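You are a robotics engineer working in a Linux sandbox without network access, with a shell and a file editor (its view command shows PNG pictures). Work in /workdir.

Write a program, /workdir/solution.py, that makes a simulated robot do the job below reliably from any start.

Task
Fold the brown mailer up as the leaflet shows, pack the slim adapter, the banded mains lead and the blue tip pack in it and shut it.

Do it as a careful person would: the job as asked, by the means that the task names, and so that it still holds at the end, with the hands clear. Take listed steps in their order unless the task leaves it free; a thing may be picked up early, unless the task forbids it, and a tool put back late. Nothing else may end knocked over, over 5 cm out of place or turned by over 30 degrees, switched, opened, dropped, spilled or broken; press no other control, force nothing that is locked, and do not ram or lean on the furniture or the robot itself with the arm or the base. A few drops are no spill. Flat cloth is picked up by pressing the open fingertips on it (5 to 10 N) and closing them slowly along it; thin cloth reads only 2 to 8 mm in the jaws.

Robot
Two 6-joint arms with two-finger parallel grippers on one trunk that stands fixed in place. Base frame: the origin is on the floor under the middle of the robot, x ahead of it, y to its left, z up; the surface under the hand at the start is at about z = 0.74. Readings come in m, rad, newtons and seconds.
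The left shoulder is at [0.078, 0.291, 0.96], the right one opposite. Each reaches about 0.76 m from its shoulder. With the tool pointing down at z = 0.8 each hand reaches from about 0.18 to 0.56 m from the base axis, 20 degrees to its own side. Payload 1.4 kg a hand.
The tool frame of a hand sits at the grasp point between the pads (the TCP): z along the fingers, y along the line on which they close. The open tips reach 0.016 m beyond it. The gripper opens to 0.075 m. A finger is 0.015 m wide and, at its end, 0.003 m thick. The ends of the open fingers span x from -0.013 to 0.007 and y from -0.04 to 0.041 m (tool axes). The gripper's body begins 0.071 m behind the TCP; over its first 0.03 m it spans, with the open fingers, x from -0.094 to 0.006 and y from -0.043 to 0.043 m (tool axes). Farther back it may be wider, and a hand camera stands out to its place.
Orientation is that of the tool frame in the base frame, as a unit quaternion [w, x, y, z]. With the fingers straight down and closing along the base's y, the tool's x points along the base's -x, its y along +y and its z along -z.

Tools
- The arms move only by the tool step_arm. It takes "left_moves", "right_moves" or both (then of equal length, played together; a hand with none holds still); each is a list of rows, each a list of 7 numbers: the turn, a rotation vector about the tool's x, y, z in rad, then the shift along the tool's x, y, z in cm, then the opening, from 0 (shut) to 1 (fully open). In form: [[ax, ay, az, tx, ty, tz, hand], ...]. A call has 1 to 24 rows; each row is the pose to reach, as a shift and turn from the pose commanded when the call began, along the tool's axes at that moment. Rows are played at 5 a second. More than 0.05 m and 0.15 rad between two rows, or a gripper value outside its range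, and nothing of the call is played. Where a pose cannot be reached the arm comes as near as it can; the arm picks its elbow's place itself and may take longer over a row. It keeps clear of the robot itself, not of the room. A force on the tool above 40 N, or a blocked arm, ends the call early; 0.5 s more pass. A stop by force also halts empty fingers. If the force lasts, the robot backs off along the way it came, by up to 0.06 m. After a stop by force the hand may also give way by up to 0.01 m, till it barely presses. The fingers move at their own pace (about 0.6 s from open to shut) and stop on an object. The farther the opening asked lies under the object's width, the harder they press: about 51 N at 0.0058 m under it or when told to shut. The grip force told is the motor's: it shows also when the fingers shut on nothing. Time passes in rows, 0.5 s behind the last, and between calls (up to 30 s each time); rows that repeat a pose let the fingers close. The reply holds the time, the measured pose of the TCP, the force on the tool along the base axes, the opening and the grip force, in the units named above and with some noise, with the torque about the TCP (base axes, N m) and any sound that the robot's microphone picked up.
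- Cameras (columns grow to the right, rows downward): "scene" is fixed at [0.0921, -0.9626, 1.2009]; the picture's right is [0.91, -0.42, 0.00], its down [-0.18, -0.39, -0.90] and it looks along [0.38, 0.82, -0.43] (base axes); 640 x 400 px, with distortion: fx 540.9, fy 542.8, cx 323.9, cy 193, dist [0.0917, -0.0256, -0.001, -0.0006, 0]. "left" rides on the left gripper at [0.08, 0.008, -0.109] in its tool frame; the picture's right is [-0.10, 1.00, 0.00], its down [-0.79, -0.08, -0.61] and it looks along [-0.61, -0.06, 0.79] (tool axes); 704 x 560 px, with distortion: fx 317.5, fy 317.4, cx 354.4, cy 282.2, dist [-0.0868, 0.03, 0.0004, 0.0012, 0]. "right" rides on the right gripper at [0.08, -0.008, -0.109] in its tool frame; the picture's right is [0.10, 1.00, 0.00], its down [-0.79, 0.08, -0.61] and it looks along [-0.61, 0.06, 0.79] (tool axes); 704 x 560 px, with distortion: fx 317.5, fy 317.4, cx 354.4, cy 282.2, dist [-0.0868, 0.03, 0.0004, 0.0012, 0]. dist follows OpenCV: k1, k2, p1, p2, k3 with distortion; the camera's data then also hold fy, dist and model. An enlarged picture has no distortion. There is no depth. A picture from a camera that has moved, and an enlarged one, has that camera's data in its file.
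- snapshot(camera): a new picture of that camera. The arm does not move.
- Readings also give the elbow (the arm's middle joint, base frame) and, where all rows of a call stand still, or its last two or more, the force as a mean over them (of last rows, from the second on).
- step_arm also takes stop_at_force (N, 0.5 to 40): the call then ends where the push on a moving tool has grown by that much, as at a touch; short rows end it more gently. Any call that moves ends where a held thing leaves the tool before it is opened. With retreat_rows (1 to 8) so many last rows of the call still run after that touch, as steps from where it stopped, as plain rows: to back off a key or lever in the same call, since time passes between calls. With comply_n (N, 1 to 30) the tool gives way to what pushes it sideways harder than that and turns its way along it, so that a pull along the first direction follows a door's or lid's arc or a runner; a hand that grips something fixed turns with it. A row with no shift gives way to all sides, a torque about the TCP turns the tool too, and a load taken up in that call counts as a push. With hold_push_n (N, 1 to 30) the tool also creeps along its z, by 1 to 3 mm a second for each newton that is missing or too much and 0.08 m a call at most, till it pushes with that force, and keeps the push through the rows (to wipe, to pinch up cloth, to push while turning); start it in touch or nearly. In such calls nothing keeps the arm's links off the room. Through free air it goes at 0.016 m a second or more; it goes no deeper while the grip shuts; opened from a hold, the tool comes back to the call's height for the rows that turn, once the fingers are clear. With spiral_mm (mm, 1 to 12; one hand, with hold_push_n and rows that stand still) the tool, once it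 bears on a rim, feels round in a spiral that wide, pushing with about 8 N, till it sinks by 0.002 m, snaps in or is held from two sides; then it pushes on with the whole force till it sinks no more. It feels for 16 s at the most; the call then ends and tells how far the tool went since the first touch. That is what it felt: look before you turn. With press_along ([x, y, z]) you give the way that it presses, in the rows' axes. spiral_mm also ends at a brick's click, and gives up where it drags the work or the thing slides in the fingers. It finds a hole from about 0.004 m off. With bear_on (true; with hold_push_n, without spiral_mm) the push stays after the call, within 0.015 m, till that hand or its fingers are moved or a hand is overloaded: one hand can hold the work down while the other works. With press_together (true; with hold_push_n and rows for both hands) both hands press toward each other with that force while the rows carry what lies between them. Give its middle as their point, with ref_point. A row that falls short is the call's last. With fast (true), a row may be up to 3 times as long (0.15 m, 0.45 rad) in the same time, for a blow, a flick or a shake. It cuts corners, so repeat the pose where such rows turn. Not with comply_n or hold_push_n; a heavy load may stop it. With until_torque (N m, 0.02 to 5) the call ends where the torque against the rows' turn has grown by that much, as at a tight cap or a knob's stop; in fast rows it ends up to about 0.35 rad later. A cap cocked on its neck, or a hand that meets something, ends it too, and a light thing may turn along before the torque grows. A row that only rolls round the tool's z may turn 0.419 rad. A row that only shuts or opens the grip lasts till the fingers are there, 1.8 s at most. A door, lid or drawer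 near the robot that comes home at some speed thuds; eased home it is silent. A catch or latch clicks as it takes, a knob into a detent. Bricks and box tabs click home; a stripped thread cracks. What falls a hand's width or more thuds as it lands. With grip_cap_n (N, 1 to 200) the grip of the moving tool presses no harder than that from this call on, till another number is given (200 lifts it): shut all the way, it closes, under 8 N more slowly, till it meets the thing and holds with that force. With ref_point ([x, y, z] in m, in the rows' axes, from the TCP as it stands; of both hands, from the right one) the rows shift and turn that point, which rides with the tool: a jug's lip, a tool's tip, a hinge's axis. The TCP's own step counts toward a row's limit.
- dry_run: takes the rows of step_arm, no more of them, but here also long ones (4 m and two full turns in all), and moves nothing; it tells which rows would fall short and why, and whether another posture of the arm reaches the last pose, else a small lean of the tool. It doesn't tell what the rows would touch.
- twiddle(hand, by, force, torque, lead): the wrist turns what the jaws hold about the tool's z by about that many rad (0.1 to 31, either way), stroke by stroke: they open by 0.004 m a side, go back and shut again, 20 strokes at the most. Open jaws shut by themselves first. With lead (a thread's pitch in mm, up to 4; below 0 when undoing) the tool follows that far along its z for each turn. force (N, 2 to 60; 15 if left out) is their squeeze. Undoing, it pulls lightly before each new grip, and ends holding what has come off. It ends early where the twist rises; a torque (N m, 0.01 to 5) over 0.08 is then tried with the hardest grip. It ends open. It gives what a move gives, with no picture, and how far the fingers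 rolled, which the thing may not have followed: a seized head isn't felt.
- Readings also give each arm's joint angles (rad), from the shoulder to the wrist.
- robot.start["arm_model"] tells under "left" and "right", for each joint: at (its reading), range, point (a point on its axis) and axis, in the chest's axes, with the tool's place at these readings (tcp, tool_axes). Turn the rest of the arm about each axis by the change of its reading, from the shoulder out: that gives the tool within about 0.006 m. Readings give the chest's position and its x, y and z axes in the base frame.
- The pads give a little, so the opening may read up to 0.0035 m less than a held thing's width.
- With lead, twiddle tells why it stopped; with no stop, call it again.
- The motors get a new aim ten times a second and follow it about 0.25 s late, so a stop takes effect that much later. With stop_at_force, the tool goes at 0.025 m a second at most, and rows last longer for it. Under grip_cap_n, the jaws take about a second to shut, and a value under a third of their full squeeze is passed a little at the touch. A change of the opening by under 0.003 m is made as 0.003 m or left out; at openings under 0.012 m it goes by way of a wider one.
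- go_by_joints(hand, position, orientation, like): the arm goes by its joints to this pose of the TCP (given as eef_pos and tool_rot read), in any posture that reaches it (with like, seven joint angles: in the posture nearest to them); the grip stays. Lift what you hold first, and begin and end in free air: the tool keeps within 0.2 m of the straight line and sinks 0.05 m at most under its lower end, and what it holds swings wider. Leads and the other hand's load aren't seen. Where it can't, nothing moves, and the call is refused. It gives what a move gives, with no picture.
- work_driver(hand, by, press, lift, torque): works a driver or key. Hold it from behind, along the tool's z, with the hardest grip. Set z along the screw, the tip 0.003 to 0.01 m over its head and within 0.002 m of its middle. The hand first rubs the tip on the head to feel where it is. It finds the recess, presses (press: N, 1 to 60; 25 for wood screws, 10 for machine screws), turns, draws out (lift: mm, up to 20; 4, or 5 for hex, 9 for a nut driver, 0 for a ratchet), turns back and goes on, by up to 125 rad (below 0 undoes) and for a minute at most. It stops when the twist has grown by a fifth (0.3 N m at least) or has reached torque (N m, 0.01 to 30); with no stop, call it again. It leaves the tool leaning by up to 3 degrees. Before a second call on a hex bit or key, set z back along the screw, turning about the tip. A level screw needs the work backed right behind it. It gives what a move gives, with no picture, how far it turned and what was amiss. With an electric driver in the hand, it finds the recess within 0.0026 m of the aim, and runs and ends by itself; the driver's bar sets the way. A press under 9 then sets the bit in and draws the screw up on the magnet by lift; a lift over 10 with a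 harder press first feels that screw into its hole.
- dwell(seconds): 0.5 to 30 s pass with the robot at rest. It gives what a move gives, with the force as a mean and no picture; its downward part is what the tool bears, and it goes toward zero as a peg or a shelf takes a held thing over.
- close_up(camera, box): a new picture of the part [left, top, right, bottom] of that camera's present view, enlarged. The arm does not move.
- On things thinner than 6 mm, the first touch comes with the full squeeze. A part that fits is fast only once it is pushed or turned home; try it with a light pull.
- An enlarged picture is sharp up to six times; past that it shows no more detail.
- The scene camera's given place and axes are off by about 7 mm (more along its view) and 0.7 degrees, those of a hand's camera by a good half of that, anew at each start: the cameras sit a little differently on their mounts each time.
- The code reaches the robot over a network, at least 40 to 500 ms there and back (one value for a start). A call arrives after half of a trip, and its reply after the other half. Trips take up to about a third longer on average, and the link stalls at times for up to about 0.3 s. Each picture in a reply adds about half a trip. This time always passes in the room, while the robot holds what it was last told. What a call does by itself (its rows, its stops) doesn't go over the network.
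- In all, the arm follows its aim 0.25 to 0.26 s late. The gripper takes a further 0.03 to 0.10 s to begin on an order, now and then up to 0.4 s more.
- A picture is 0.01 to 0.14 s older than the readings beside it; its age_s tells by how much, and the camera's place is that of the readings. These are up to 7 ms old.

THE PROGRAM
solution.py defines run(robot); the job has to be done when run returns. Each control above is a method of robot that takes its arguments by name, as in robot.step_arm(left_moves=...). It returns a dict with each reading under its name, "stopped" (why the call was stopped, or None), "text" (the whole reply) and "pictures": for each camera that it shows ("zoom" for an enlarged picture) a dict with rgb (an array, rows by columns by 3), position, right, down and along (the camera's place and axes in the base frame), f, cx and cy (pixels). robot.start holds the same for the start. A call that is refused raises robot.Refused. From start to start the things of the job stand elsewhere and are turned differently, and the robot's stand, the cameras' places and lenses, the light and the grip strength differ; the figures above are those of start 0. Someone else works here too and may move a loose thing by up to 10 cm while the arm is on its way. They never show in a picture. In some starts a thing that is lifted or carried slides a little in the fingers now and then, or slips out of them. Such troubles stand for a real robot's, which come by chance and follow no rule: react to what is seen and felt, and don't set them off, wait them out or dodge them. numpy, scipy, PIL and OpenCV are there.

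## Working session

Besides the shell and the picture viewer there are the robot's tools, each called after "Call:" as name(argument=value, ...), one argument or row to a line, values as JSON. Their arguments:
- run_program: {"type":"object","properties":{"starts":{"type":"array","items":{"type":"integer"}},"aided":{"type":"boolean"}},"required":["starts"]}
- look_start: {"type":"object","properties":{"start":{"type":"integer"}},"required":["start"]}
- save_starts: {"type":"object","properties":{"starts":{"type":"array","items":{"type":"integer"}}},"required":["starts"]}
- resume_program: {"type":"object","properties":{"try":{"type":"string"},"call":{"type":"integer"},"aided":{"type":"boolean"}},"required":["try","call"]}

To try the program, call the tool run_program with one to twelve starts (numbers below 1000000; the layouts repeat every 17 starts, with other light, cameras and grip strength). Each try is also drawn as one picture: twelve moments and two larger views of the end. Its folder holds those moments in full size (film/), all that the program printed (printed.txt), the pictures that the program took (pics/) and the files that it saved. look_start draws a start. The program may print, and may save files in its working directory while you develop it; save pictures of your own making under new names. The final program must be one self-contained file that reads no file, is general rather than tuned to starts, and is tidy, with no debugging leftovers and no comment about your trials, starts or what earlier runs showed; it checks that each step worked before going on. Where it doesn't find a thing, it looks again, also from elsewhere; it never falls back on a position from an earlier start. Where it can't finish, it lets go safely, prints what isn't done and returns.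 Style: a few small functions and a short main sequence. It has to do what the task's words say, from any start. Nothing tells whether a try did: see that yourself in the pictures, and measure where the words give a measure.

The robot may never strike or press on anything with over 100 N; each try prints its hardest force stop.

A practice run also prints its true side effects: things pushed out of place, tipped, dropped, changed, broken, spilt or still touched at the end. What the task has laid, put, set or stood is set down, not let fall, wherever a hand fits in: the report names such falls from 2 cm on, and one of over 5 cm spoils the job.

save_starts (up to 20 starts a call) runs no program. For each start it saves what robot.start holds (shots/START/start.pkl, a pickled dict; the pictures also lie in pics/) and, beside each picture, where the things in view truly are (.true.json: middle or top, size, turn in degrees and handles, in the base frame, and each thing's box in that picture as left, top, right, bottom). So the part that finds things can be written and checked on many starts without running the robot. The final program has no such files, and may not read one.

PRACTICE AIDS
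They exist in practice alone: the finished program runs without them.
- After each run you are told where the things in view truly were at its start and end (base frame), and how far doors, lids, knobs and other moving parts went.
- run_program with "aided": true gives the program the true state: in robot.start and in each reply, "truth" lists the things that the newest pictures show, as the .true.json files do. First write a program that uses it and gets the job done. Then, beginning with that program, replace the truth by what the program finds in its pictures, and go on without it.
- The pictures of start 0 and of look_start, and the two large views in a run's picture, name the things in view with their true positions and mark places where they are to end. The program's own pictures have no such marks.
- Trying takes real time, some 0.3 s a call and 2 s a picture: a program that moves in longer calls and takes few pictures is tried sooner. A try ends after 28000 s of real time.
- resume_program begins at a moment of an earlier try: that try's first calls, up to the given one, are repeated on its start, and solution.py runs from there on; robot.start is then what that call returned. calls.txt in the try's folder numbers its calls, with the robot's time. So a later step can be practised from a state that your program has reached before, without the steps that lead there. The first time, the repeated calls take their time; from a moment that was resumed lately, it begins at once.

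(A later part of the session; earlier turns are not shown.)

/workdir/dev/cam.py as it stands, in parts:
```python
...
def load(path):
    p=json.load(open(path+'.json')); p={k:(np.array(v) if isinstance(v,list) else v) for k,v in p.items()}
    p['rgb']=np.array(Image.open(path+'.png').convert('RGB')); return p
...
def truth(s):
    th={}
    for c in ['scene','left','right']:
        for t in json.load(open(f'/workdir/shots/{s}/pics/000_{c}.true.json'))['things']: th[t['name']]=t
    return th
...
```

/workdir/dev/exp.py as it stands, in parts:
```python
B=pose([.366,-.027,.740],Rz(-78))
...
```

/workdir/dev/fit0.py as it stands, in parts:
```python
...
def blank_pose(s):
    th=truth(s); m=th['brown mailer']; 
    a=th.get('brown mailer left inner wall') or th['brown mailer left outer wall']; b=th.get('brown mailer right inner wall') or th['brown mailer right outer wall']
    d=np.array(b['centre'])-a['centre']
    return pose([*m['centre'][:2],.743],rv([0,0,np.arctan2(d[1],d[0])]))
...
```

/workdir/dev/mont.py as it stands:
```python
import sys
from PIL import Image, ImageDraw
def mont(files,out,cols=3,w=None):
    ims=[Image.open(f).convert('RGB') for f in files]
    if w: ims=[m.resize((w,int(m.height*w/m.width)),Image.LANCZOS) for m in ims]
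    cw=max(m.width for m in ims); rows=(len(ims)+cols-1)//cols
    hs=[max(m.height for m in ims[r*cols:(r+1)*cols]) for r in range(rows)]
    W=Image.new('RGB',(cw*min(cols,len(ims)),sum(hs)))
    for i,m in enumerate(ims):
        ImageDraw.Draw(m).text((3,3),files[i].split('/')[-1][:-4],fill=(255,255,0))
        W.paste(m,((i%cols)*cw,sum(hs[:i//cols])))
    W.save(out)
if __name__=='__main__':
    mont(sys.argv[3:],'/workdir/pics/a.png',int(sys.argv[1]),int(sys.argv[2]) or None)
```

View /workdir/pics/a.png

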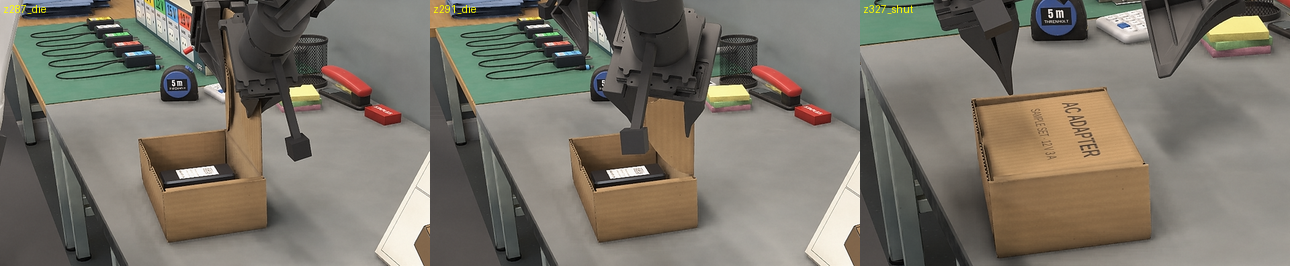

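```bash
cd /workdir; ls shots/1 shots/1/pics; python3 dev/mont.py 4 400 $(for i in 1 2 3 4 5 6 7 8 9 10 11 12 13 14 15 16; do echo shots/$i/pics/*scene.png; done); cat dev/cam.py dev/fit0.py dev/cal2.py dev/cal1.py dev/cal0.py dev/pnp.py
```

```text
shots/1:
pics
start.pkl

shots/1/pics:
000_left.json
000_left.png
000_left.true.json
000_right.json
000_right.png
000_right.true.json
000_scene.json
000_scene.png
000_scene.true.json
import numpy as np, cv2, json, pickle
from PIL import Image
def load(path):
    p=json.load(open(path+'.json')); p={k:(np.array(v) if isinstance(v,list) else v) for k,v in p.items()}
    p['rgb']=np.array(Image.open(path+'.png').convert('RGB')); return p
def camRT(p):
    R=np.stack([p['right'],p['down'],p['along']],1); u,s,vt=np.linalg.svd(R); return u@vt,np.array(p['position'],float)
def proj(p,X,R=None,t=None):
    if R is None: R,t=camRT(p)
    Y=(np.asarray(X,float)-t)@R
    x=Y[...,0]/Y[...,2]; y=Y[...,1]/Y[...,2]
    k1,k2,p1,p2,k3=p.get('dist',np.zeros(5))
    r2=x*x+y*y; s=1+r2*(k1+r2*(k2+r2*k3))
    xd=x*s+2*p1*x*y+p2*(r2+2*x*x); yd=y*s+p1*(r2+2*y*y)+2*p2*x*y
    return np.stack([p['f']*xd+p['cx'],p.get('fy',p['f'])*yd+p['cy']],-1)
def truth(s):
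    th={}
    for c in ['scene','left','right']:
        for t in json.load(open(f'/workdir/shots/{s}/pics/000_{c}.true.json'))['things']: th[t['name']]=t
    return th
def rect(p,c,yaw,xr=(-.33,.33),yr=(-.2,.4),res=.001,z=.743,R=None,t=None):
    xs=np.arange(xr[0],xr[1],res); ys=np.arange(yr[1],yr[0],-res)
    X,Y=np.meshgrid(xs,ys); a=np.radians(yaw)
    W=np.stack([c[0]+X*np.cos(a)-Y*np.sin(a),c[1]+X*np.sin(a)+Y*np.cos(a),0*X+z],-1)
    uv=proj(p,W,R,t).astype(np.float32)
    return cv2.remap(p['rgb'],uv[...,0],uv[...,1],cv2.INTER_CUBIC)
from cam import *
from base1 import *
from scipy.optimize import least_squares
from scipy import ndimage as ndi
HALF=[(11,-132),(100,-132),(100,-130),(135,-127.5),(160,-114),(160,-71),(156,-67.5),(101,-67.5),(107,-65.5),(171.5,-65.5),(171.5,-61.5),(244.3,-58.5),(244.3,58.5),(171.5,61.5),(171.5,65.5),(107,65.5),(101,67.5),(156,67.5),(160,71),(160,114),(135,127.5),(100,130),(93,136),(105,138),(117,145),(130,157),(142,173),(151.5,188),(151.5,229),(94,250),(88,256),(88,297),(85,309),(78,316),(67,318.5),(0,318.5)]
def outline(half):
    h=np.array(half,float)/1000; return np.vstack([h,(h*[-1,1])[::-1]])
def samples(poly,step=.006,skip=lambda p:False):
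    P=[];N=[]
    for a,b in zip(poly[:-1],poly[1:]):
        L=np.linalg.norm(b-a)
        if L<.008: continue
        n=int(L/step)+1; t=(b-a)/L
        for k in range(n):
            p=a+(b-a)*(k+.5)/n
            if not skip(p): P.append([*p,0]); N.append([t[1],-t[0],0])
    return np.array(P),np.array(N)
def feat(rgb):
    f=rgb.astype(np.float32); return cv2.GaussianBlur(f[...,0]-f[...,2],(0,0),.8)
def brown(rgb):
    f=cv2.GaussianBlur(rgb,(0,0),1).astype(np.float32); r,g,b=f[...,0],f[...,1],f[...,2]
    return ((r-b)/(r+1)>.24)&((r-g)/(r+1)>.07)&((r-g)/(r+1)<.33)&(r>70)
def pj(p,C,X): return proj(p,X,C[:3,:3],C[:3,3])
def handmask(p):
    g=cv2.GaussianBlur(p['rgb'],(0,0),1.5).astype(float); m=(g.max(2)<95)
    m[:235]=0; m=ndi.binary_opening(m,iterations=3); l,n=ndi.label(m); return ndi.binary_dilation(l==l[545,370],iterations=4)
def delta(x): return pose(x[:3],rv(x[3:]))
def fit(p,C,P,N,ranges=(40,25,15,8,4,3),mask=None):
    F=feat(p['rgb']); br=brown(p['rgb']); H,W=F.shape
    if mask is None: mask=handmask(p)
    for rg in ranges:
        uv=pj(p,C,P); t3=np.cross([0,0,1],N); tt=pj(p,C,P+.001*t3)-uv; nn=np.stack([tt[:,1],-tt[:,0]],1); nn/=np.linalg.norm(nn,axis=1)[:,None]
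        nn*=np.sign(((pj(p,C,P+.001*N)-uv)*nn).sum(1))[:,None]
        Y=(P-C[:3,3])@C[:3,:3]
        ok=(Y[:,2]>.03)&(np.hypot(Y[:,0],Y[:,1])<1.6*Y[:,2])&(uv[:,0]>3)&(uv[:,0]<W-4)&(uv[:,1]>3)&(uv[:,1]<H-4)
        ss=np.arange(-rg-1,rg+1.01,.5); S=(uv[:,None]+ss[None,:,None]*nn[:,None]).astype(np.float32)
        v=cv2.remap(F,S[...,0],S[...,1],cv2.INTER_LINEAR,borderMode=cv2.BORDER_REPLICATE); mm=cv2.remap(mask.astype(np.uint8),S[...,0],S[...,1],cv2.INTER_NEAREST,borderValue=1)
        g=(v[:,:-4]-v[:,4:])*(mm[:,2:-2]==0); k=g.argmax(1); gm=g.max(1); ok&=(gm>12)&(k>0)&(k<g.shape[1]-1)
        i=np.where(ok)[0]; k=k[i]; a,b,c=g[i,k-1],g[i,k],g[i,k+1]; d=ss[2:-2][k]+.25*(a-c)/np.minimum(a-2*b+c,-1e-6)
        tgt=uv[i]+d[:,None]*nn[i]
        res=lambda x:np.r_[((pj(p,C@delta(x),P[i])-tgt)*nn[i]).sum(1),x[:3]*20,x[3:]*5]
        x=least_squares(res,np.zeros(6),loss='cauchy',f_scale=max(.5,rg/6),x_scale=[.01]*3+[.03]*3).x
        r=res(x)[:-6]; C=C@delta(x)
    return C,(np.abs(r)<1.5).sum(),np.median(np.abs(r))
def blank_pose(s):
    th=truth(s); m=th['brown mailer']; 
    a=th.get('brown mailer left inner wall') or th['brown mailer left outer wall']; b=th.get('brown mailer right inner wall') or th['brown mailer right outer wall']
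    d=np.array(b['centre'])-a['centre']
    return pose([*m['centre'][:2],.743],rv([0,0,np.arctan2(d[1],d[0])]))
def campose(p): R,t=camRT(p); return pose(t,R)
def rectC(p,C,res=.0005,img=None,xr=(-.26,.26),yr=(-.145,.33)):
    X,Y=np.meshgrid(np.arange(xr[0],xr[1],res),np.arange(yr[1],yr[0],-res)); uv=pj(p,C,np.stack([X,Y,0*X],-1)).astype(np.float32)
    return cv2.remap(p['rgb'] if img is None else img,uv[...,0],uv[...,1],cv2.INTER_CUBIC if img is None else cv2.INTER_NEAREST)
def allsamples(step=.005):
    P,N=samples(outline(HALF),step,skip=lambda p:abs(p[0])>.24 and .02<abs(p[1])<.048)
    for sx in(1,-1):
        for sy in(1,-1):
            c=np.array([sx*.0969,sy*.0339]); q=c+np.array([(-1,-1),(-1,1),(1,1),(1,-1),(-1,-1)])*[.0024,.0134]
            a,b=samples(q,.003); P=np.vstack([P,a,[[*c+[d,e*.0134],0] for e in(1,-1) for d in(-.001,0,.001)]]); N=np.vstack([N,b,[[0,-e,0] for e in(1,-1) for d in(0,0,0)]])
    return P,N
def mount(h):
    s=SIDE[h]; R=np.array([[-.0975*s,.9952,0],[-.787,-.077*s,-.612],[-.609,-.0597*s,.791]]).T; u,_,vt=np.linalg.svd(R); return pose([.08,.008*s,-.109],u@vt)
if __name__=='__main__':
    P,N=samples(outline(HALF),skip=lambda p:abs(abs(p[1])-.065)<.004 and .1<abs(p[0])<.162)
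    S=[]
    for s in range(17):
        B=blank_pose(s)
        for h in SIDE:
            p=load(f'../shots/{s}/pics/000_{h}'); C0=inv(B)@campose(p); C,n,e=fit(p,C0,P,N)
            print(s,h,n,round(e,2),end='; ')
            if n>90 and e<.8:
                im=rectC(p,C).astype(np.float16); m=rectC(p,C,img=(~handmask(p)).astype(np.uint8)); im/=np.median(im[560:760,420:620].reshape(-1,3),0); im[m==0]=np.nan; S+=[im[:,520:],im[:,520:0:-1]]
    M=np.stack([np.nanmedian(np.array([x[...,c] for x in S],dtype=np.float32),0) for c in range(3)],-1)
    np.save('mean.npy',M)
from fit0 import *
exec(open('arm2.py').read())
out=pickle.load(open('cal0.pkl','rb'))
cal={}
for h in SIDE:
    D=[o for o in out if o[0]==h and o[1]>100]; o=pose([.06,.3*SIDE[h],.96])
    def res(x):
        R=[]
        for _,n,e,T,r in D:
            M=o@delta(x[:6])@inv(o)@fk(h,ik(h,read(r,h))+x[6:12])@mount(h)@delta(x[12:18])@inv(mount(h)); R+=[*(1000*(M-T)[:3,3]),*(np.degrees(logR(M[:3,:3]@T[:3,:3].T))*3)]
        return np.r_[R,x/np.r_[[.02]*3,[.01]*3,[.05]*6,[.003]*3,[.006]*3]]
    x=least_squares(res,np.zeros(18)).x; r=res(x)[:6*len(D)].reshape(-1,6); cal[h]=x
    print(h,r.std(0).round(1),(x[:3]*1000).round(1),np.degrees(x[3:12]).round(1),(x[12:15]*1000).round(1),np.degrees(x[15:]).round(2))
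open('cal_0.py','w').write('CAL='+repr({h:np.round(x,5).tolist() for h,x in cal.items()})+'\nCAL={h:np.array(x) for h,x in CAL.items()}\n')
from fit0 import *
out=pickle.load(open('cal0.pkl','rb'))
def fkx(h,q,x):
    s=SIDE[h]; D=lambda i:delta(x[6*i:6*i+6])
    q=q+x[42:48]*q
    T=pose([.06,.3*s,.96])@D(0)@pose([0,0,0],rv([0,0,-s*q[0]]))
    T=T@pose([.02,0,0])@D(1)@pose([0,0,0],rv([0,q[1],0]))
    T=T@pose([0,0,.264])@D(2)@pose([0,0,0],rv([0,q[2]-np.pi/2,0]))
    T=T@pose([.245,0,.06])@D(3)@pose([0,0,0],rv([0,q[3]-np.pi/2,0]))
    T=T@pose([0,0,-.074])@D(4)@pose([0,0,0],rv([s*(q[4]-np.pi/2),0,0]))
    T=T@D(5)@pose([0,0,0],rv([0,0,s*q[5]]))
    return T@pose([-.044,0,-.1663],DOWN)@D(6)
offs=[5,10,16,22,27,35]; tool=list(range(36,42)); base=list(range(6))
for name,idx in [('offs+tool',offs+tool),('base+tool',base+tool),('offs+base+tool',sorted(set(offs+tool+base))),('+len',sorted(set(offs+tool+base+[14,18]))),('+gain',sorted(set(offs+tool+base+list(range(42,48))))),('all',list(range(42)))]:
  for h in SIDE:
    D=[o for o in out if o[0]==h and o[1]>100]
    def res(y,reg=1):
        x=np.zeros(48); x[idx]=y; R=[]
        for _,n,e,T,r in D:
            M=fkx(h,ik(h,read(r,h)),x); R+=[*(1000*(M-T)[:3,3]),*(np.degrees(logR(M[:3,:3]@T[:3,:3].T))*3)]
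        return np.r_[R,y*10*reg]
    y=least_squares(res,np.zeros(len(idx))).x; r=res(y)[:6*len(D)].reshape(-1,6)
    print(name,h,'rms mm',r[:,:3].std(0).round(1),'deg',(r[:,3:].std(0)/3).round(2), [(i,round(float(v*(1000 if i%6<3 and i<42 else 57.3)),1)) for i,v in zip(idx,y)] if name!='all' else '')
from fit0 import *
P,N=allsamples()
out=[]
for s in range(17):
    B=blank_pose(s); d=pickle.load(open(f'../shots/{s}/start.pkl','rb'))
    for h in SIDE:
        p=load(f'../shots/{s}/pics/000_{h}'); C0=inv(B)@campose(p); C,n,e=fit(p,C0,P,N)
        T=B@C@inv(mount(h)); T0=read(d,h)
        print(s,h[0],n,round(e,2),(1000*(T-T0)[:3,3]).round(1),np.degrees(logR(T[:3,:3]@T0[:3,:3].T)).round(1),end=' | ')
    print()
L=pickle.load(open('../runs/004_start0/log.pkl','rb'))
prev={}
for i,l in enumerate(L):
    h=l['cam']; p=l['pic']; B=blank_pose(0)
    if i>=11: B[:2,3]+=[.0043,.0025]
    C0=inv(B)@read(l['r'],h)@prev.get(h,np.eye(4))@mount(h)
    C,n,e=fit(p,C0,P,N); T=B@C@inv(mount(h)); T0=read(l['r'],h)
    if n>60 and e<.7: prev[h]=inv(T0)@T
    q=ik(h,T)
    print(i,h[0],n,round(e,2),(1000*(T-T0)[:3,3]).round(1),np.degrees(logR(T[:3,:3]@T0[:3,:3].T)).round(1),'tool',(1000*(inv(T0)@T)[:3,3]).round(1),np.degrees(logR((inv(T0)@T)[:3,:3])).round(1),'dq',None if q is None else np.degrees(q-joints(l['r'],h)).round(1),'q',joints(l['r'],h).round(1))
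    out.append((h,n,e,T,l['r']))
pickle.dump(out,open('cal0.pkl','wb'))
from fit0 import *
import sys
exec(open('arm2.py').read()); exec(open('cal_0.py').read())
log=pickle.load(open(f'../runs/{sys.argv[1]}/log.pkl','rb'))
B=pose([.387,-.002,.743],Rz(-89.4)); P,N=allsamples(.003); k=P[:,1]>-.0665; P,N=P[k],N[k]
for e in log:
    h=e['cam']; p={k:(np.array(v) if isinstance(v,list) else v) for k,v in e['pic'].items()}
    o=pose([.06,.3*SIDE[h],.96]); T=o@delta(CAL[h][:6])@inv(o)@fk(h,ik(h,read(e['r'],h))+CAL[h][6:12]); M=mount(h)@delta(CAL[h][12:18])
    C,n,er=fit(p,inv(B)@T@M,P,N,ranges=(20,10,5,3,3)); Tt=C@inv(M); tip=[0,.0375,.014,1]
    print(e['tag'],'|',n,round(er,2),'read',(1000*(inv(B)@T@tip)[:3]+[0,0,3]).round(1),'pnp',(1000*(Tt@tip)[:3]+[0,0,3]).round(1),'rot',np.degrees(logR(Tt[:3,:3]@(inv(B)@T)[:3,:3].T)).round(1))
```

View /workdir/pics/a.png

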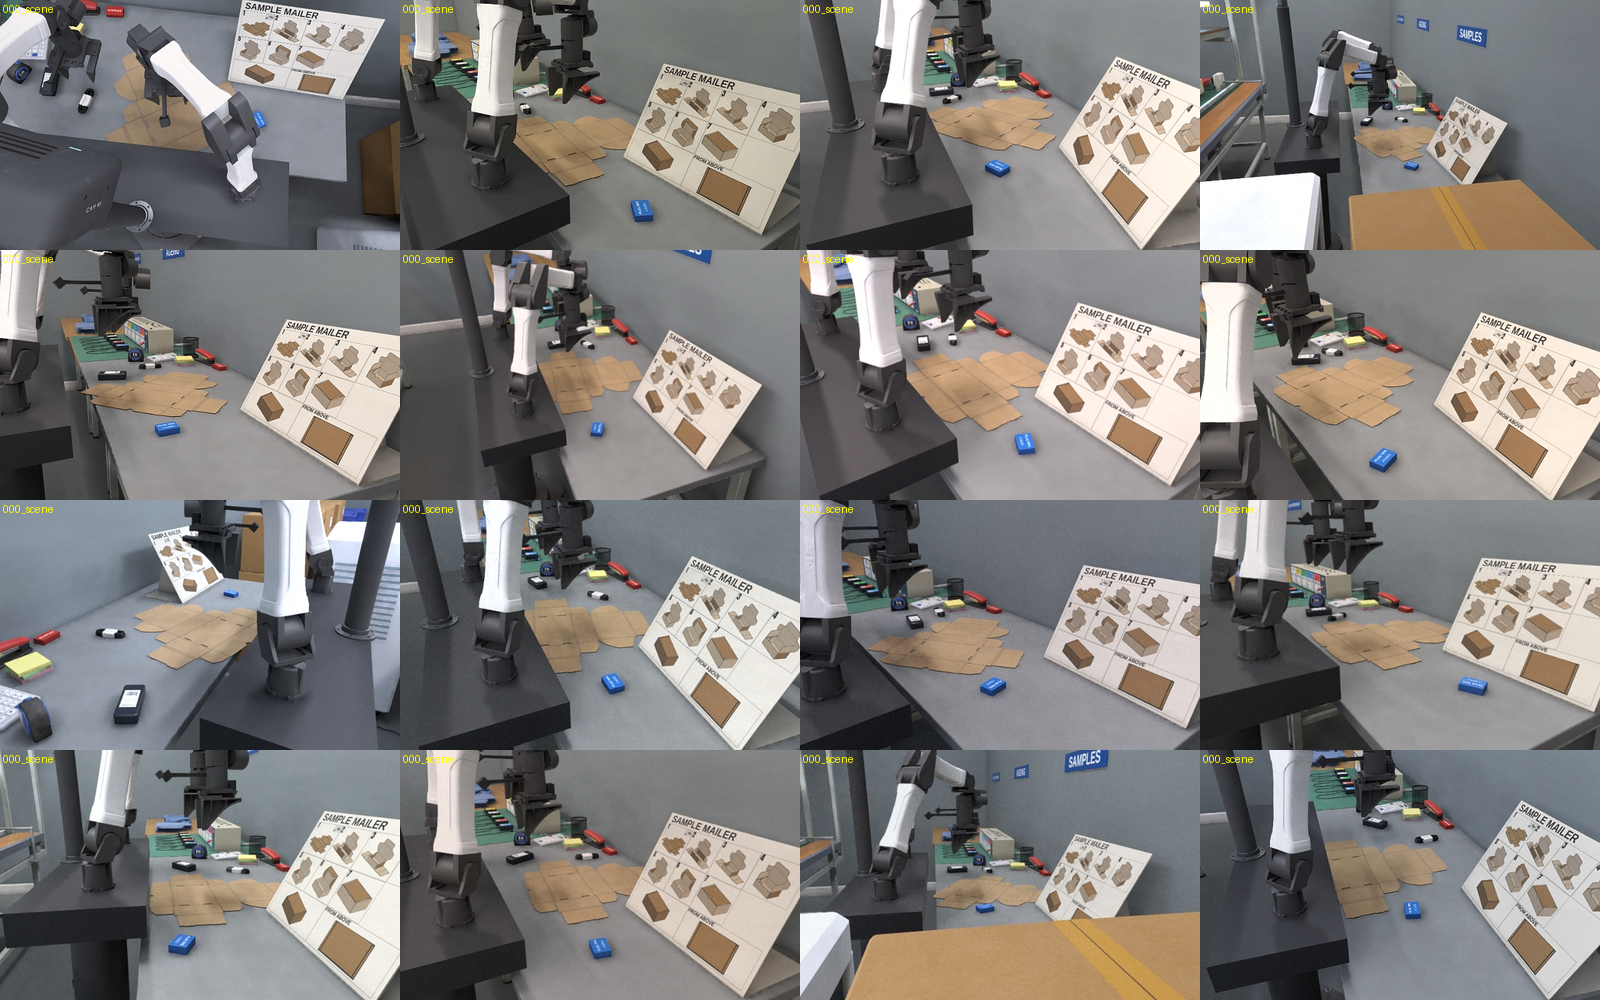

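```bash
cd /workdir/dev; cat lay.py tops.py; python3 lay.py; ls -la ../pics
```

```text
from fit0 import *
import geo
ims=[]
for s in range(17):
    im=np.full((330,400,3),235,np.uint8); th=truth(s); B=blank_pose(s)
    w=lambda P:np.round(np.c_[200-np.asarray(P)[:,1]*330,310-np.asarray(P)[:,0]*330]).astype(np.int32)
    o=outline(HALF); O=np.c_[o,0*o[:,0]]
    cv2.fillPoly(im,[w(geo.tf(B,O))],(220,170,110))
    cv2.polylines(im,[w(geo.tf(pose([.385,.02,0],Rz(-90)),O))],True,(0,150,0))
    for n,t in th.items():
        if n.startswith('brown mailer') or 'size' not in t: continue
        a,b=np.array(t['size'][:2])/2; P=geo.tf(pose([*t['centre']],Rz(t.get('yaw',0))),np.array([[a,b,0],[-a,b,0],[-a,-b,0],[a,-b,0]]))
        cv2.fillPoly(im,[w(P)],(40,80,220) if 'blue' in n else (20,20,20) if n in('slim adapter','banded mains lead') else (200,60,60))
    cv2.putText(im,str(s),(5,20),0,.6,(0,0,0)); cv2.line(im,(0,310-62),(400,310-62),(150,150,150)); im[0]=im[:,0]=0
    ims.append(im)
ims+=[ims[0]*0]*3
Image.fromarray(np.vstack([np.hstack(ims[i:i+4]) for i in range(0,20,4)])).save('../pics/a.png'); print(list(th))
from fit0 import *
P,N=allsamples()
ims=[]
res=.003
X,Y=np.meshgrid(np.arange(.65,-.65,-res),np.arange(1.0,0.05,-res)); W=np.stack([Y,X,0*X+.742],-1)
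for s in range(17):
    B=blank_pose(s); im=np.zeros(X.shape+(3,),np.uint8)
    for h in ['scene','left','right']:
        p=load(f'../shots/{s}/pics/000_{h}'); C=campose(p); m=np.ones(p['rgb'].shape[:2],np.uint8)
        if h!='scene':
            C=B@fit(p,inv(B)@C,P,N)[0]; m=(~handmask(p)).astype(np.uint8); m[380:]=0
        uv=pj(p,C,W).astype(np.float32); Yc=(W-C[:3,3])@C[:3,:3]
        a=cv2.remap(p['rgb'],uv[...,0],uv[...,1],cv2.INTER_LINEAR); k=(cv2.remap(m,uv[...,0],uv[...,1],cv2.INTER_NEAREST)>0)&(np.hypot(Yc[...,0],Yc[...,1])<1.7*Yc[...,2])
        if h=='left': k&=(X>0)|(im.sum(2)==0)
        if h=='right': k&=(X<=0)|(im.sum(2)==0)
        im[k]=a[k]
    for x in np.arange(.1,1,.1):
        for y in np.arange(-.6,.61,.1): cv2.circle(im,(int((.65-y)/res),int((1-x)/res)),2 if abs(x-.4)<.01 and abs(y)<.01 else 1,(255,0,0),-1)
    cv2.putText(im,str(s),(5,20),0,.7,(255,255,0),2); ims.append(im)
ims+=[0*im]*3
Image.fromarray(np.vstack([np.hstack(ims[i*4:i*4+4]) for i in range(5)])).save('../pics/a.png')
['brown mailer', 'slim adapter', 'brown mailer inside', 'banded mains lead', 'blue tip pack', 'brown mailer left back ear', 'brown mailer right outer wall', 'brown mailer left wall top', 'brown mailer left inner wall', 'brown mailer left lid wing', 'brown mailer left outer wall', 'brown mailer right wall top', 'brown mailer right back ear', 'brown mailer right inner wall', 'brown mailer right front ear', 'brown mailer back wall']
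total 5320
drwxr-xr-x 2 agent agent    4096 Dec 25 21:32 .
drwxr-xr-x 7 agent agent    4096 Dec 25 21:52 ..
-rw-r--r-- 1 agent agent   38702 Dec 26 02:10 a.png
-rw-r--r-- 1 agent agent 1921997 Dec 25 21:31 leaf.png
-rw-r--r-- 1 agent agent 3470328 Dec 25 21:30 m_scene.png
```

```bash
cd /workdir/dev; python3 tops.py; python3 - <<'EOF'
from fit0 import *
for s in range(17):
    th=truth(s); B=blank_pose(s); d=pickle.load(open(f'../shots/{s}/start.pkl','rb'))
    print(s,np.round(B[:2,3],3),round(np.degrees(np.arctan2(B[1,0],B[0,0]))),th['brown mailer']['foot_top_z'],*[(np.round(th[n]['centre'][:2],2).tolist(),th[n]['yaw']) if n in th else None for n in('slim adapter','banded mains lead','blue tip pack')],np.round(d['left_eef_pos'],2),np.round(d['right_eef_pos'],2),np.round(d['chest position'],3))
print(list(d)); print({k:(v if k!='rgb' else v.shape) for k,v in d['pictures']['left'].items()})
EOF
```

```text
0 [ 0.366 -0.027] -78 [0.74, 0.743] ([0.41, 0.28], -7.0) ([0.54, 0.35], -165.0) ([0.37, -0.34], -59.0) [0.29 0.17 1.02] [ 0.31 -0.12  1.  ] [-0.    0.    0.96]
1 [ 0.286 -0.053] -58 [0.74, 0.743] ([0.38, 0.42], -177.0) ([0.32, 0.28], -10.0) ([0.32, -0.35], -148.0) [0.33 0.22 0.95] [ 0.27 -0.06  0.99] [0.   0.   0.96]
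2 [ 0.336 -0.009] -95 [0.74, 0.743] ([0.25, 0.28], 60.0) ([0.4, 0.32], 82.0) ([0.34, -0.44], 60.0) [0.31 0.13 0.98] [ 0.31 -0.13  0.95] [-0.   -0.    0.96]
3 [0.364 0.133] -55 [0.74, 0.743] ([0.3, 0.54], -3.0) ([0.32, 0.43], 30.0) ([0.3, -0.16], 117.0) [0.34 0.4  0.95] [0.27 0.   0.95] [-0.   -0.    0.96]
4 [ 0.407 -0.023] -67 [0.74, 0.743] ([0.33, 0.3], 65.0) ([0.54, 0.31], -49.0) ([0.47, -0.34], -38.0) [0.34 0.19 0.95] [ 0.32 -0.11  0.95] [0.   0.   0.96]
5 [ 0.426 -0.01 ] -45 [0.74, 0.743] ([0.34, 0.26], -17.0) ([0.52, 0.37], 173.0) ([0.39, -0.29], 1.0) [0.34 0.2  0.95] [ 0.27 -0.06  0.98] [ 0.   -0.    0.96]
6 [0.293 0.021] -98 [0.74, 0.743] ([0.33, 0.34], -179.0) ([0.47, 0.28], -68.0) ([0.29, -0.35], -120.0) [0.3  0.15 1.  ] [ 0.27 -0.06  0.95] [0.   0.   0.96]
7 [ 0.348 -0.08 ] -88 [0.74, 0.743] ([0.37, 0.28], -109.0) ([0.49, 0.25], 69.0) ([0.34, -0.42], -116.0) [0.25 0.1  1.02] [ 0.29 -0.16  0.99] [-0.   -0.    0.96]
8 [0.428 0.16 ] -78 [0.74, 0.743] ([0.45, 0.44], -30.0) ([0.57, 0.46], 120.0) ([0.37, -0.23], 23.0) [0.35 0.38 0.95] [0.27 0.02 0.98] [-0.    0.    0.96]
9 [ 0.352 -0.076] -104 [0.74, 0.743] ([0.37, 0.35], -65.0) ([0.64, 0.09], 14.0) ([0.43, -0.45], -12.0) [0.26 0.08 1.02] [ 0.36 -0.16  0.95] [-0.   -0.    0.96]
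10 [0.269 0.052] -103 [0.74, 0.743] ([0.32, 0.47], 101.0) ([0.51, 0.24], 123.0) ([0.32, -0.29], 89.0) [0.31 0.3  0.95] [ 0.27 -0.04  0.95] [ 0.   -0.    0.96]
11 [ 0.439 -0.039] -54 [0.74, 0.743] ([0.46, 0.25], -102.0) ([0.6, 0.31], -100.0) ([0.42, -0.32], -166.0) [0.31 0.11 0.99] [ 0.26 -0.07  0.98] [0.   0.   0.96]
12 [ 0.41  -0.018] -91 [0.74, 0.743] ([0.4, 0.39], -8.0) ([0.44, 0.28], -155.0) ([0.46, -0.46], 119.0) [0.34 0.21 0.98] [ 0.32 -0.12  0.99] [ 0.   -0.    0.96]
13 [ 0.297 -0.024] -91 [0.74, 0.743] ([0.3, 0.32], 126.0) ([0.51, 0.23], 143.0) ([0.23, -0.38], -117.0) [0.3  0.15 0.99] [ 0.31 -0.14  0.98] [-0.   -0.    0.96]
14 [0.412 0.002] -98 [0.74, 0.743] ([0.33, 0.32], -158.0) ([0.58, 0.22], 165.0) ([0.34, -0.38], 79.0) [0.29 0.17 1.02] [ 0.26 -0.07  0.98] [ 0.   -0.    0.96]
15 [0.364 0.13 ] -119 [0.74, 0.743] ([0.31, 0.48], -176.0) ([0.47, 0.46], 108.0) ([0.37, -0.14], 19.0) [0.31 0.31 0.95] [0.27 0.01 0.95] [0.   0.   0.96]
16 [0.239 0.024] -89 [0.74, 0.743] ([0.41, 0.39], 133.0) ([0.57, 0.18], -178.0) ([0.36, -0.25], 77.0) [0.34 0.21 0.98] [ 0.26 -0.08  1.  ] [-0.    0.    0.96]
['stopped', 'text', 't', 'left_eef_pos', 'left_tool_rot', 'left_contact_force', 'left_ft_torque', 'left_gripper_width', 'left_gripper_force', 'left_joint angles', 'left_elbow', 'right_eef_pos', 'right_tool_rot', 'right_contact_force', 'right_ft_torque', 'right_gripper_width', 'right_gripper_force', 'right_joint angles', 'right_elbow', 'chest position', 'chest axes', 'pictures', 'arm_model']
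{'position': array([0.2575, 0.2174, 1.0868]), 'right': array([0.1089, 0.9941, 0.0073]), 'down': array([ 0.7756, -0.0896,  0.6248]), 'along': array([ 0.6217, -0.0624, -0.7808]), 'f': 317.5, 'cx': 354.4, 'cy': 282.2, 'fy': 317.4, 'dist': array([-0.0868,  0.03  ,  0.0004,  0.0012,  0.    ]), 'model': 'radial', 'age_s': 0.046, 'rgb': (560, 704, 3)}
```

View /workdir/pics/a.png

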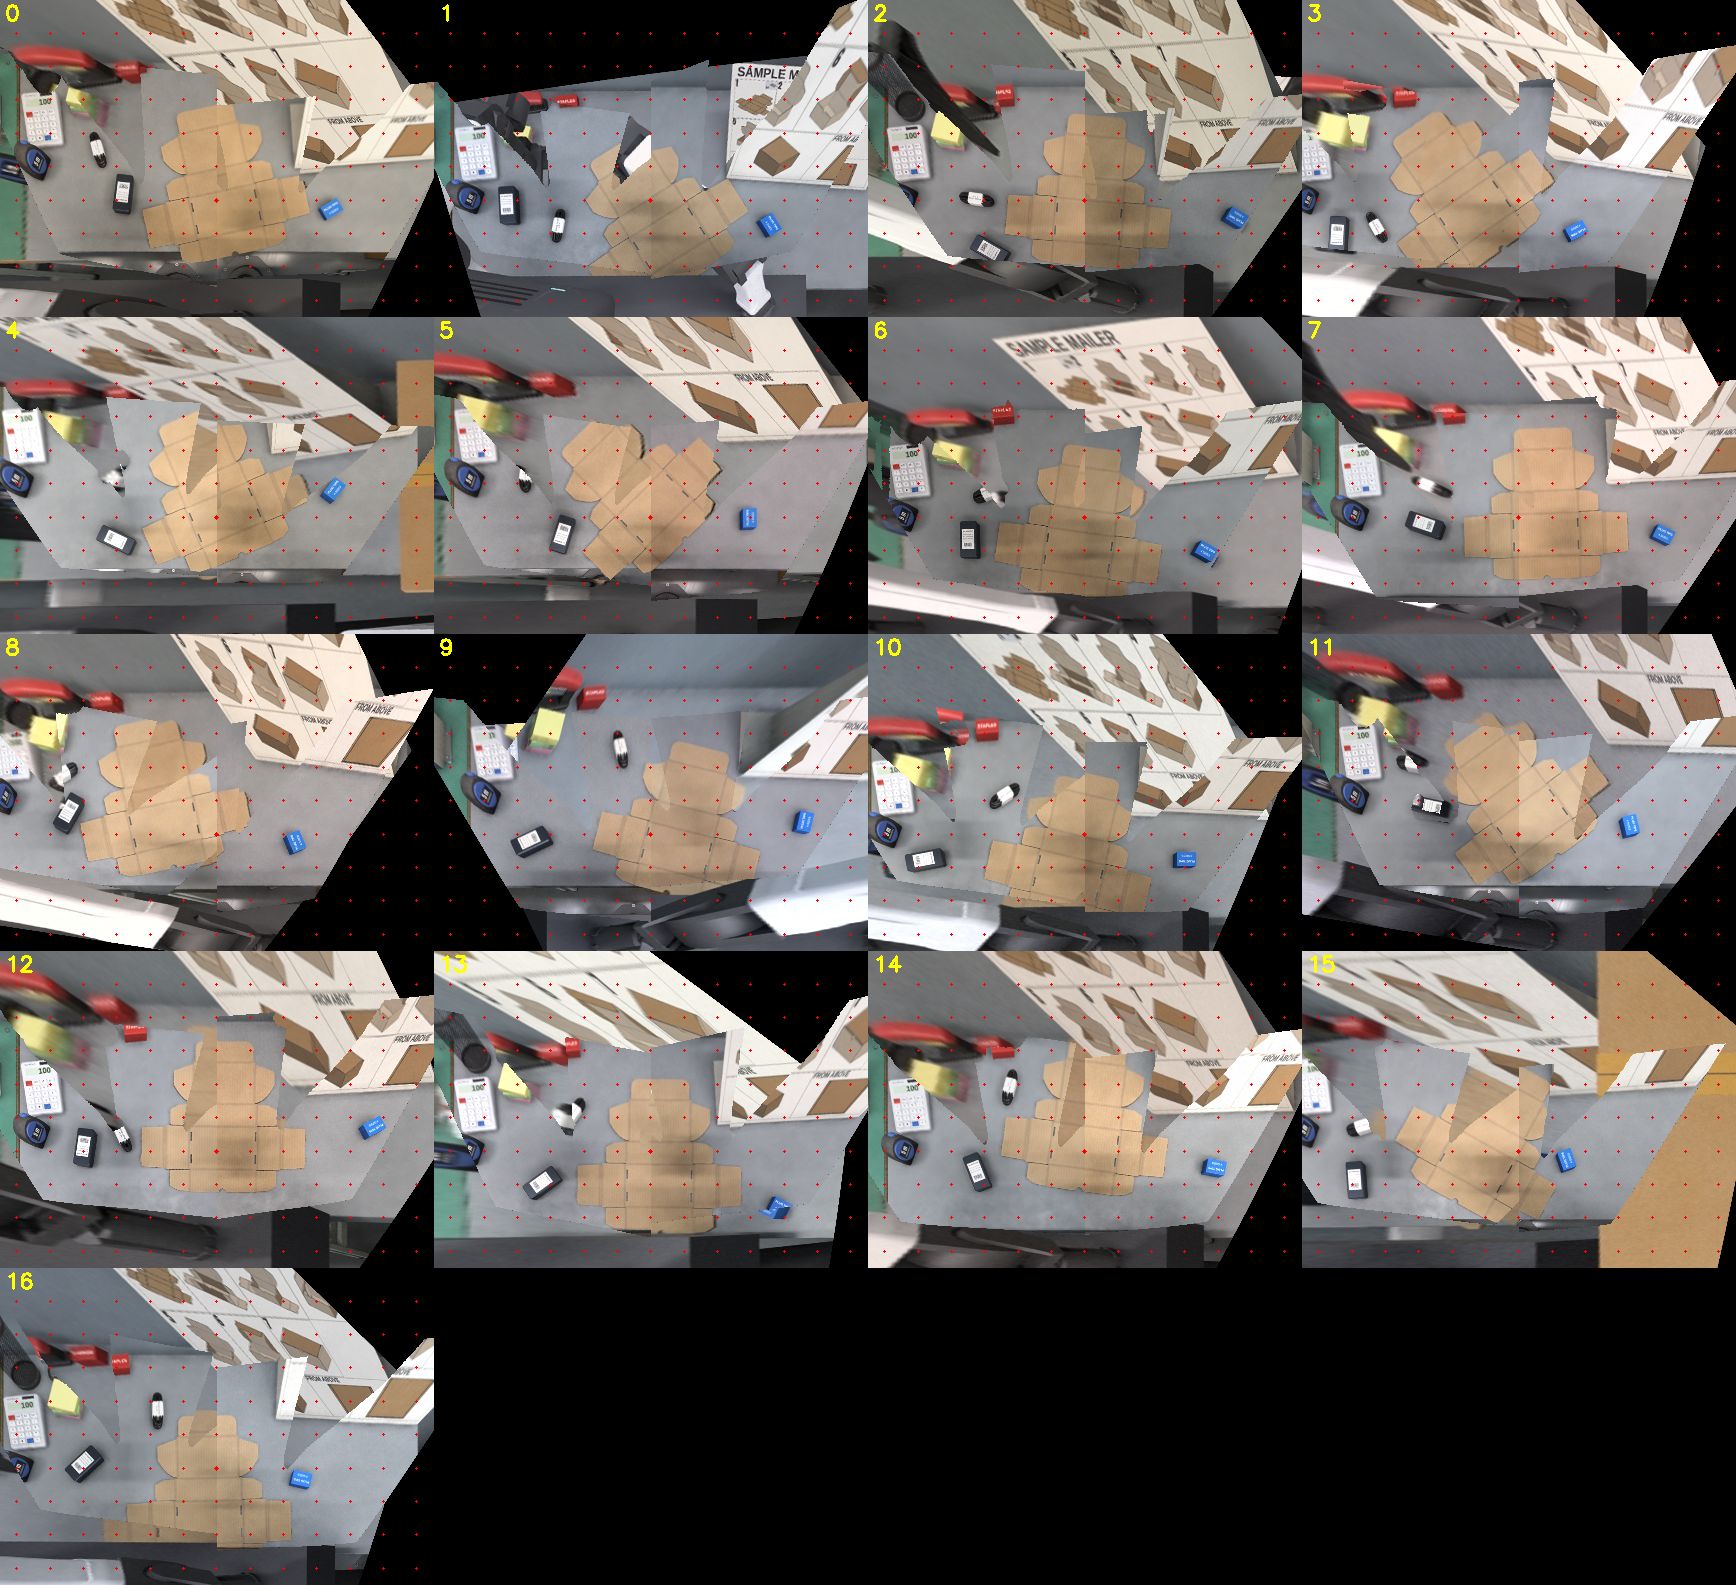

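```bash
cd /workdir/runs; for r in 039 041 044 045 056 057 063 064 065 066 067; do echo "== $r"; sed -n '/^def main/,$p' ${r}_start0/solution.py; done
```

```text
== 039
def main(A):
    park=lambda h:at(h,230,-60,130,aim(-45,10,10))
    A.move({h:park(h) for h in SIDE},**FAST)
    for h in (R_,L_):
        pinch(A,h,244.3,0,(-1,0),aim(-90,0,10),42,h+' inner wall')
        pinch(A,h,160,90,(-1,0),aim(-90,0,25),28,h+' back ear')
        A.move({h:park(h)},**FAST); sync(A)
    pinch(A,R_,35,-132,(0,1),aim(0,10,0),30,'front wall'); look(A,'pinched'); sync(A)
== 041
def main(A):
    park=lambda h:at(h,230,-60,130,aim(-45,10,10))
    for h in (R_,L_):
        pinch(A,h,244.3,0,(-1,0),aim(-90,0,10),40,h+' inner wall')
        pinch(A,h,160,90,(-1,0),aim(-90,0,22),34,h+' back ear')
        A.move({h:park(h)},**FAST); sync(A)
    pinch(A,R_,60,-132,(0,1),aim(0,8,0),33,'front wall',W=20,N=8.5,fwd=3); look(A,'pinched'); sync(A)
== 044
def main(A):
    h=R_; g=L_
    P=lambda u,z,gg=1,b=22:at(h,40,-64-u,z,aim(0,22,b),37.5*gg)
    A.move({h:P(78,60),g:at(g,45,16,70,aim(-90,25,0))},grip={g:0},grip_cap_n=200,hold=0,**FAST)
    press(A,g,35,10,aim(-90,25,0),22); hold=A.force[g][:3].copy()
    A.move({h:[P(76,30),P(73,6)]},step=.012); rp(A,'down',(h,37.5),g)
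    A.move({h:P(63,6)},force={h:fH(h,0,2,0)},step=.008); rp(A,'in',(h,37.5))
    ft=2
    for k in range(14):
        th=ang(A); w=where(A,h,37.5); u,z=-64-w[1],w[2]-1.5
        d=np.radians(12); a=np.radians(th+12); fr=2.5 if th<45 else 1 if th<60 else 0
        f=fH(h,0,ft*np.sin(a)+fr*np.cos(a),ft*np.cos(a)-fr*np.sin(a))
        A.move({h:P(u*np.cos(d)-z*np.sin(d),1.5+u*np.sin(d)+z*np.cos(d))},force={h:f,g:hold-.7*f*[1,1,0]},step=.012,hold=2); rp(A,f'ft{ft}',(h,37.5),g); print('     ',ang(A),B[:3,:3].T@A.r[h+'_contact_force'])
        if ang(A)<th+9: ft+=1
        if ang(A)<th-5 or ang(A)>110: break
    look(A,'F')
== 045
def main(A):
    h=R_; g=L_
    hold=sweep(A,h,(40,-64),(0,-1),aim(0,22,22),37.5,120,4,g,name='F')
    P=lambda t,r,b=15:at(h,48,-64-r*np.cos(np.radians(t)),1.5+r*np.sin(np.radians(t)),aim(0,22,b))
    A.move({h:P(135,50)},grip={h:0},step=.012); rp(A,'F135',h)
    A.move({h:P(150,50)},force={h:fH(h,0,2,-5),g:hold},step=.012); rp(A,'F150',h)
    A.move({h:P(168,50)},force={h:[0,0,-7]},step=.01); rp(A,'F168',h)
    A.move({h:[P(t,52) for t in(150,120,90,70)]},force={h:Z3}); A.move({h:P(75,90)}); rp(A,'off',h); look(A,'F')
    if ang(A)<70: return
    o=aim(0,25,0); P=lambda x,y,z,g=1:at(h,x,y,z,o,-37.5*g)
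    unpress(A,g); A.move({g:at(g,50,40,40,aim(-90,25,0))},hold=0); press(A,g,50,40,aim(-90,25,0),20)
    A.move({h:[P(135,-82,95),P(135,-80,32)]},grip={h:1},**FAST); rp(A,'ear',(h,-37.5))
    for x,y in [(135,-58),(127,-40),(103,-27),(72,-27)]:
        A.move({h:P(x,y,32)},step=.012); rp(A,'ear',(h,-37.5))
    look(A,'ear')
    A.move({h:P(66,-45,32,.3)},grip={h:.3},hold=2); rp(A,'ear',h)
    A.move({h:P(66,-61,32,0)},grip={h:0},hold=3); rp(A,'pinch',h); print(A.r['right_gripper_width'])
    A.move({h:P(66,-30,32,1)},grip={h:1},hold=2); A.move({h:P(66,-30,95,1)}); rp(A,'off',h); look(A,'ear')
== 056
def main(A):
    QUIET[0]=1
    unpress(A,L_,100)
    fear(A,R_,L_); sync(A)
    fear(A,L_,R_); sync(A)
    A.move({L_:at(L_,60,0,110,aim(-45,25,0)),R_:at(R_,100,0,110,aim(-90,25,10))},hold=0,**FAST)
    A.move({L_:at(L_,30,98,100,aim(-90,20,10)),R_:at(R_,168,92,100,aim(-90,40,15))},hold=0,**FAST)
    bear(A,R_,L_); sync(A)
    A.move({R_:at(R_,125,98,100,aim(-90,20,10)),L_:at(L_,100,92,100,aim(-90,40,15))},hold=0,**FAST)
    A.move({R_:at(R_,30,98,100,aim(-90,20,10))},hold=0,**FAST)
    bear(A,L_,R_); sync(A)
    A.move({R_:at(R_,60,98,100,aim(-90,20,10))},hold=0,**FAST)
    raiseB(A,L_,R_); sync(A); QUIET[0]=0
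    roll(A,R_,L_)
== 057
def main(A):
    h=R_; o=aim(0,25,15)
    A.move({h:[at(h,90,-100,110,o),at(h,70,-100,50,o)]},grip={h:0},hold=0,**FAST)
    A.move({h:at(h,70,-64,50,o)},force={h:fH(h,0,1.5,0)},step=.01); rp(A,'F',h); look(A,'F')
    A.move({h:[at(h,70,-100,50,o),at(h,110,-90,120,o)]},force={h:Z3},hold=0); look(A,'F')
    QUIET[0]=0
    roll(A,R_,L_)
== 063
def main(A):
    h=R_; g=L_; state(A)
    def say(t): rp(A,t,h); R=(inv(B)@A.true(h))[:3,2]; print('  ',A.r[h+'_gripper_width'],A.r[h+'_gripper_force'],[ang(A,'right '+n) for n in('outer wall','wall top','inner wall')],'lam',np.degrees(-np.arcsin(R[0])).round(1))
    P=lambda x,z,lam,fy=0,b=24:at(h,x,-8,z,aim(-90,lam,b),fy)
    A.move({h:P(100,20,0)},step=.008,hold=0)
    A.move({},grip={h:0},least=2,force={h:[0,0,-3]},grip_cap_n=200,hold=4); say('shut')
    A.move({},force={h:[0,0,-8]},grip={h:0},grip_cap_n=20,least=2,hold=2); say('cap')
    for lam in (-5,-10,-15):
        A.move({h:P(100+25*np.sin(np.radians(-lam)),19,lam)},hold=2); say(f'lam{lam}')
    A.move({h:P(100,22,0)},force={h:Z3},least=2,grip={h:.5},hold=3); say('open')
== 064
def main(A):
    h=L_; g=R_; state(A)
    A.move({g:at(g,100,-5,25,aim(-90,0,24))},hold=0); A.move({},grip={g:0},grip_cap_n=200,hold=3); A.move({},force={g:[0,0,-10],h:Z3},least=2,hold=0)
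    A.move({},grip={h:.5},hold=2); rp(A,'let',h,g)
    A.move({h:[at(h,105,0,95,aim(-90,5,40)),at(h,150,-12,125,aim(-90,20,24))]},**FAST); rp(A,'up',h); look(A,'free')
    roll(A,h,g,W=16)
== 065
def main(A):
    h=L_; g=R_; state(A)
    def say(t): rp(A,t,h); print('  ',A.r[h+'_gripper_width'],A.r[h+'_gripper_force'],[ang(A,'left '+n) for n in('outer wall','wall top','inner wall')])
    A.move({h:at(h,98,-8,100,aim(-90,0,24))}); say('up')
    o=aim(-20,8,15)
    A.move({h:at(h,99,-10,100,o)},grip={h:0},**FAST)
    A.move({h:at(h,99,-10,72,o)},step=.008); say('touch')
    for n in (6,12,18,24):
        A.move({h:at(h,98,-10,70,o)},force={h:fH(h,-.15*n,0,-n)},least=2,hold=1); say(f'n{n}')
    look(A,'top')
    unpress(A,h,30); say('off'); look(A,'top')
== 066
def main(A):
    h=L_; g=R_; state(A); y=-12
    P=lambda x,z,lam,fy=0,b=24:at(h,x,y,z,aim(-90,lam,b),fy)
    hold=six([0,0,-16]); F=lambda x,z:{h:fH(h,x,0,z),g:hold-six(fH(h,1.1*x,0,0))}
    def say(t): w=A.r[h+'_gripper_width']*500; rp(A,t,(h,-w),(h,w)); print('  ',A.r[h+'_gripper_width'],A.r[h+'_gripper_force'],[ang(A,h+' '+n) for n in('outer wall','wall top','inner wall')])
    for lam,w,z,f in ((55,50,56,(-3,-2)),(48,30,60,(-3,-5)),(38,19,61,(-3,-8)),(22,17,55,(-2,-10)),(10,17,44,(-1,-10)),(2,19,24,(-1,-10))):
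        A.move({h:P(105,z,lam,-w/2)},grip={h:w/75},ramp=True,force=F(*f),turn=.08,least=3,step=.008,grip_cap_n=200); say(f'lam{lam}')
    A.move({h:P(100,20,0)},grip={h:0},least=2,force=F(0,-3),grip_cap_n=200,hold=4); say('shut')
    A.move({},force={h:[0,0,-8]},grip={h:0},grip_cap_n=20,least=2,hold=0)
    for lam in (-8,-15):
        A.move({h:P(100+25*np.sin(np.radians(-lam)),19,lam)},hold=2); say(f'lam{lam}')
    A.move({h:P(100,22,0)},force={h:Z3},least=2,hold=0); A.move({},grip={h:.5},hold=2); say('open'); look(A,'rolled')
== 067
def main(A):
    state(A); A.move({},force={R_:Z3},least=2,hold=0); A.move({},grip={R_:.5},hold=2)
    A.move({h:[at(h,100,-12,100,aim(-90,0,24)),at(h,190,-20,150,aim(-90,10,15))] for h in SIDE},**FAST); sync(A)
    pack(A,L_,'slim adapter',[.338,.4],-7,-46,2,25,z=12)
    pack(A,L_,'banded mains lead',[.544,.354],-165,54,2,25)
    A.move({L_:at(L_,190,-20,150,aim(-90,10,15))},**FAST)
    pack(A,R_,'blue tip pack',[.369,-.336],-59,8,-15,0)
    A.move({R_:at(R_,190,-20,150,aim(-90,10,15))},**FAST); look(A,'packed')
```

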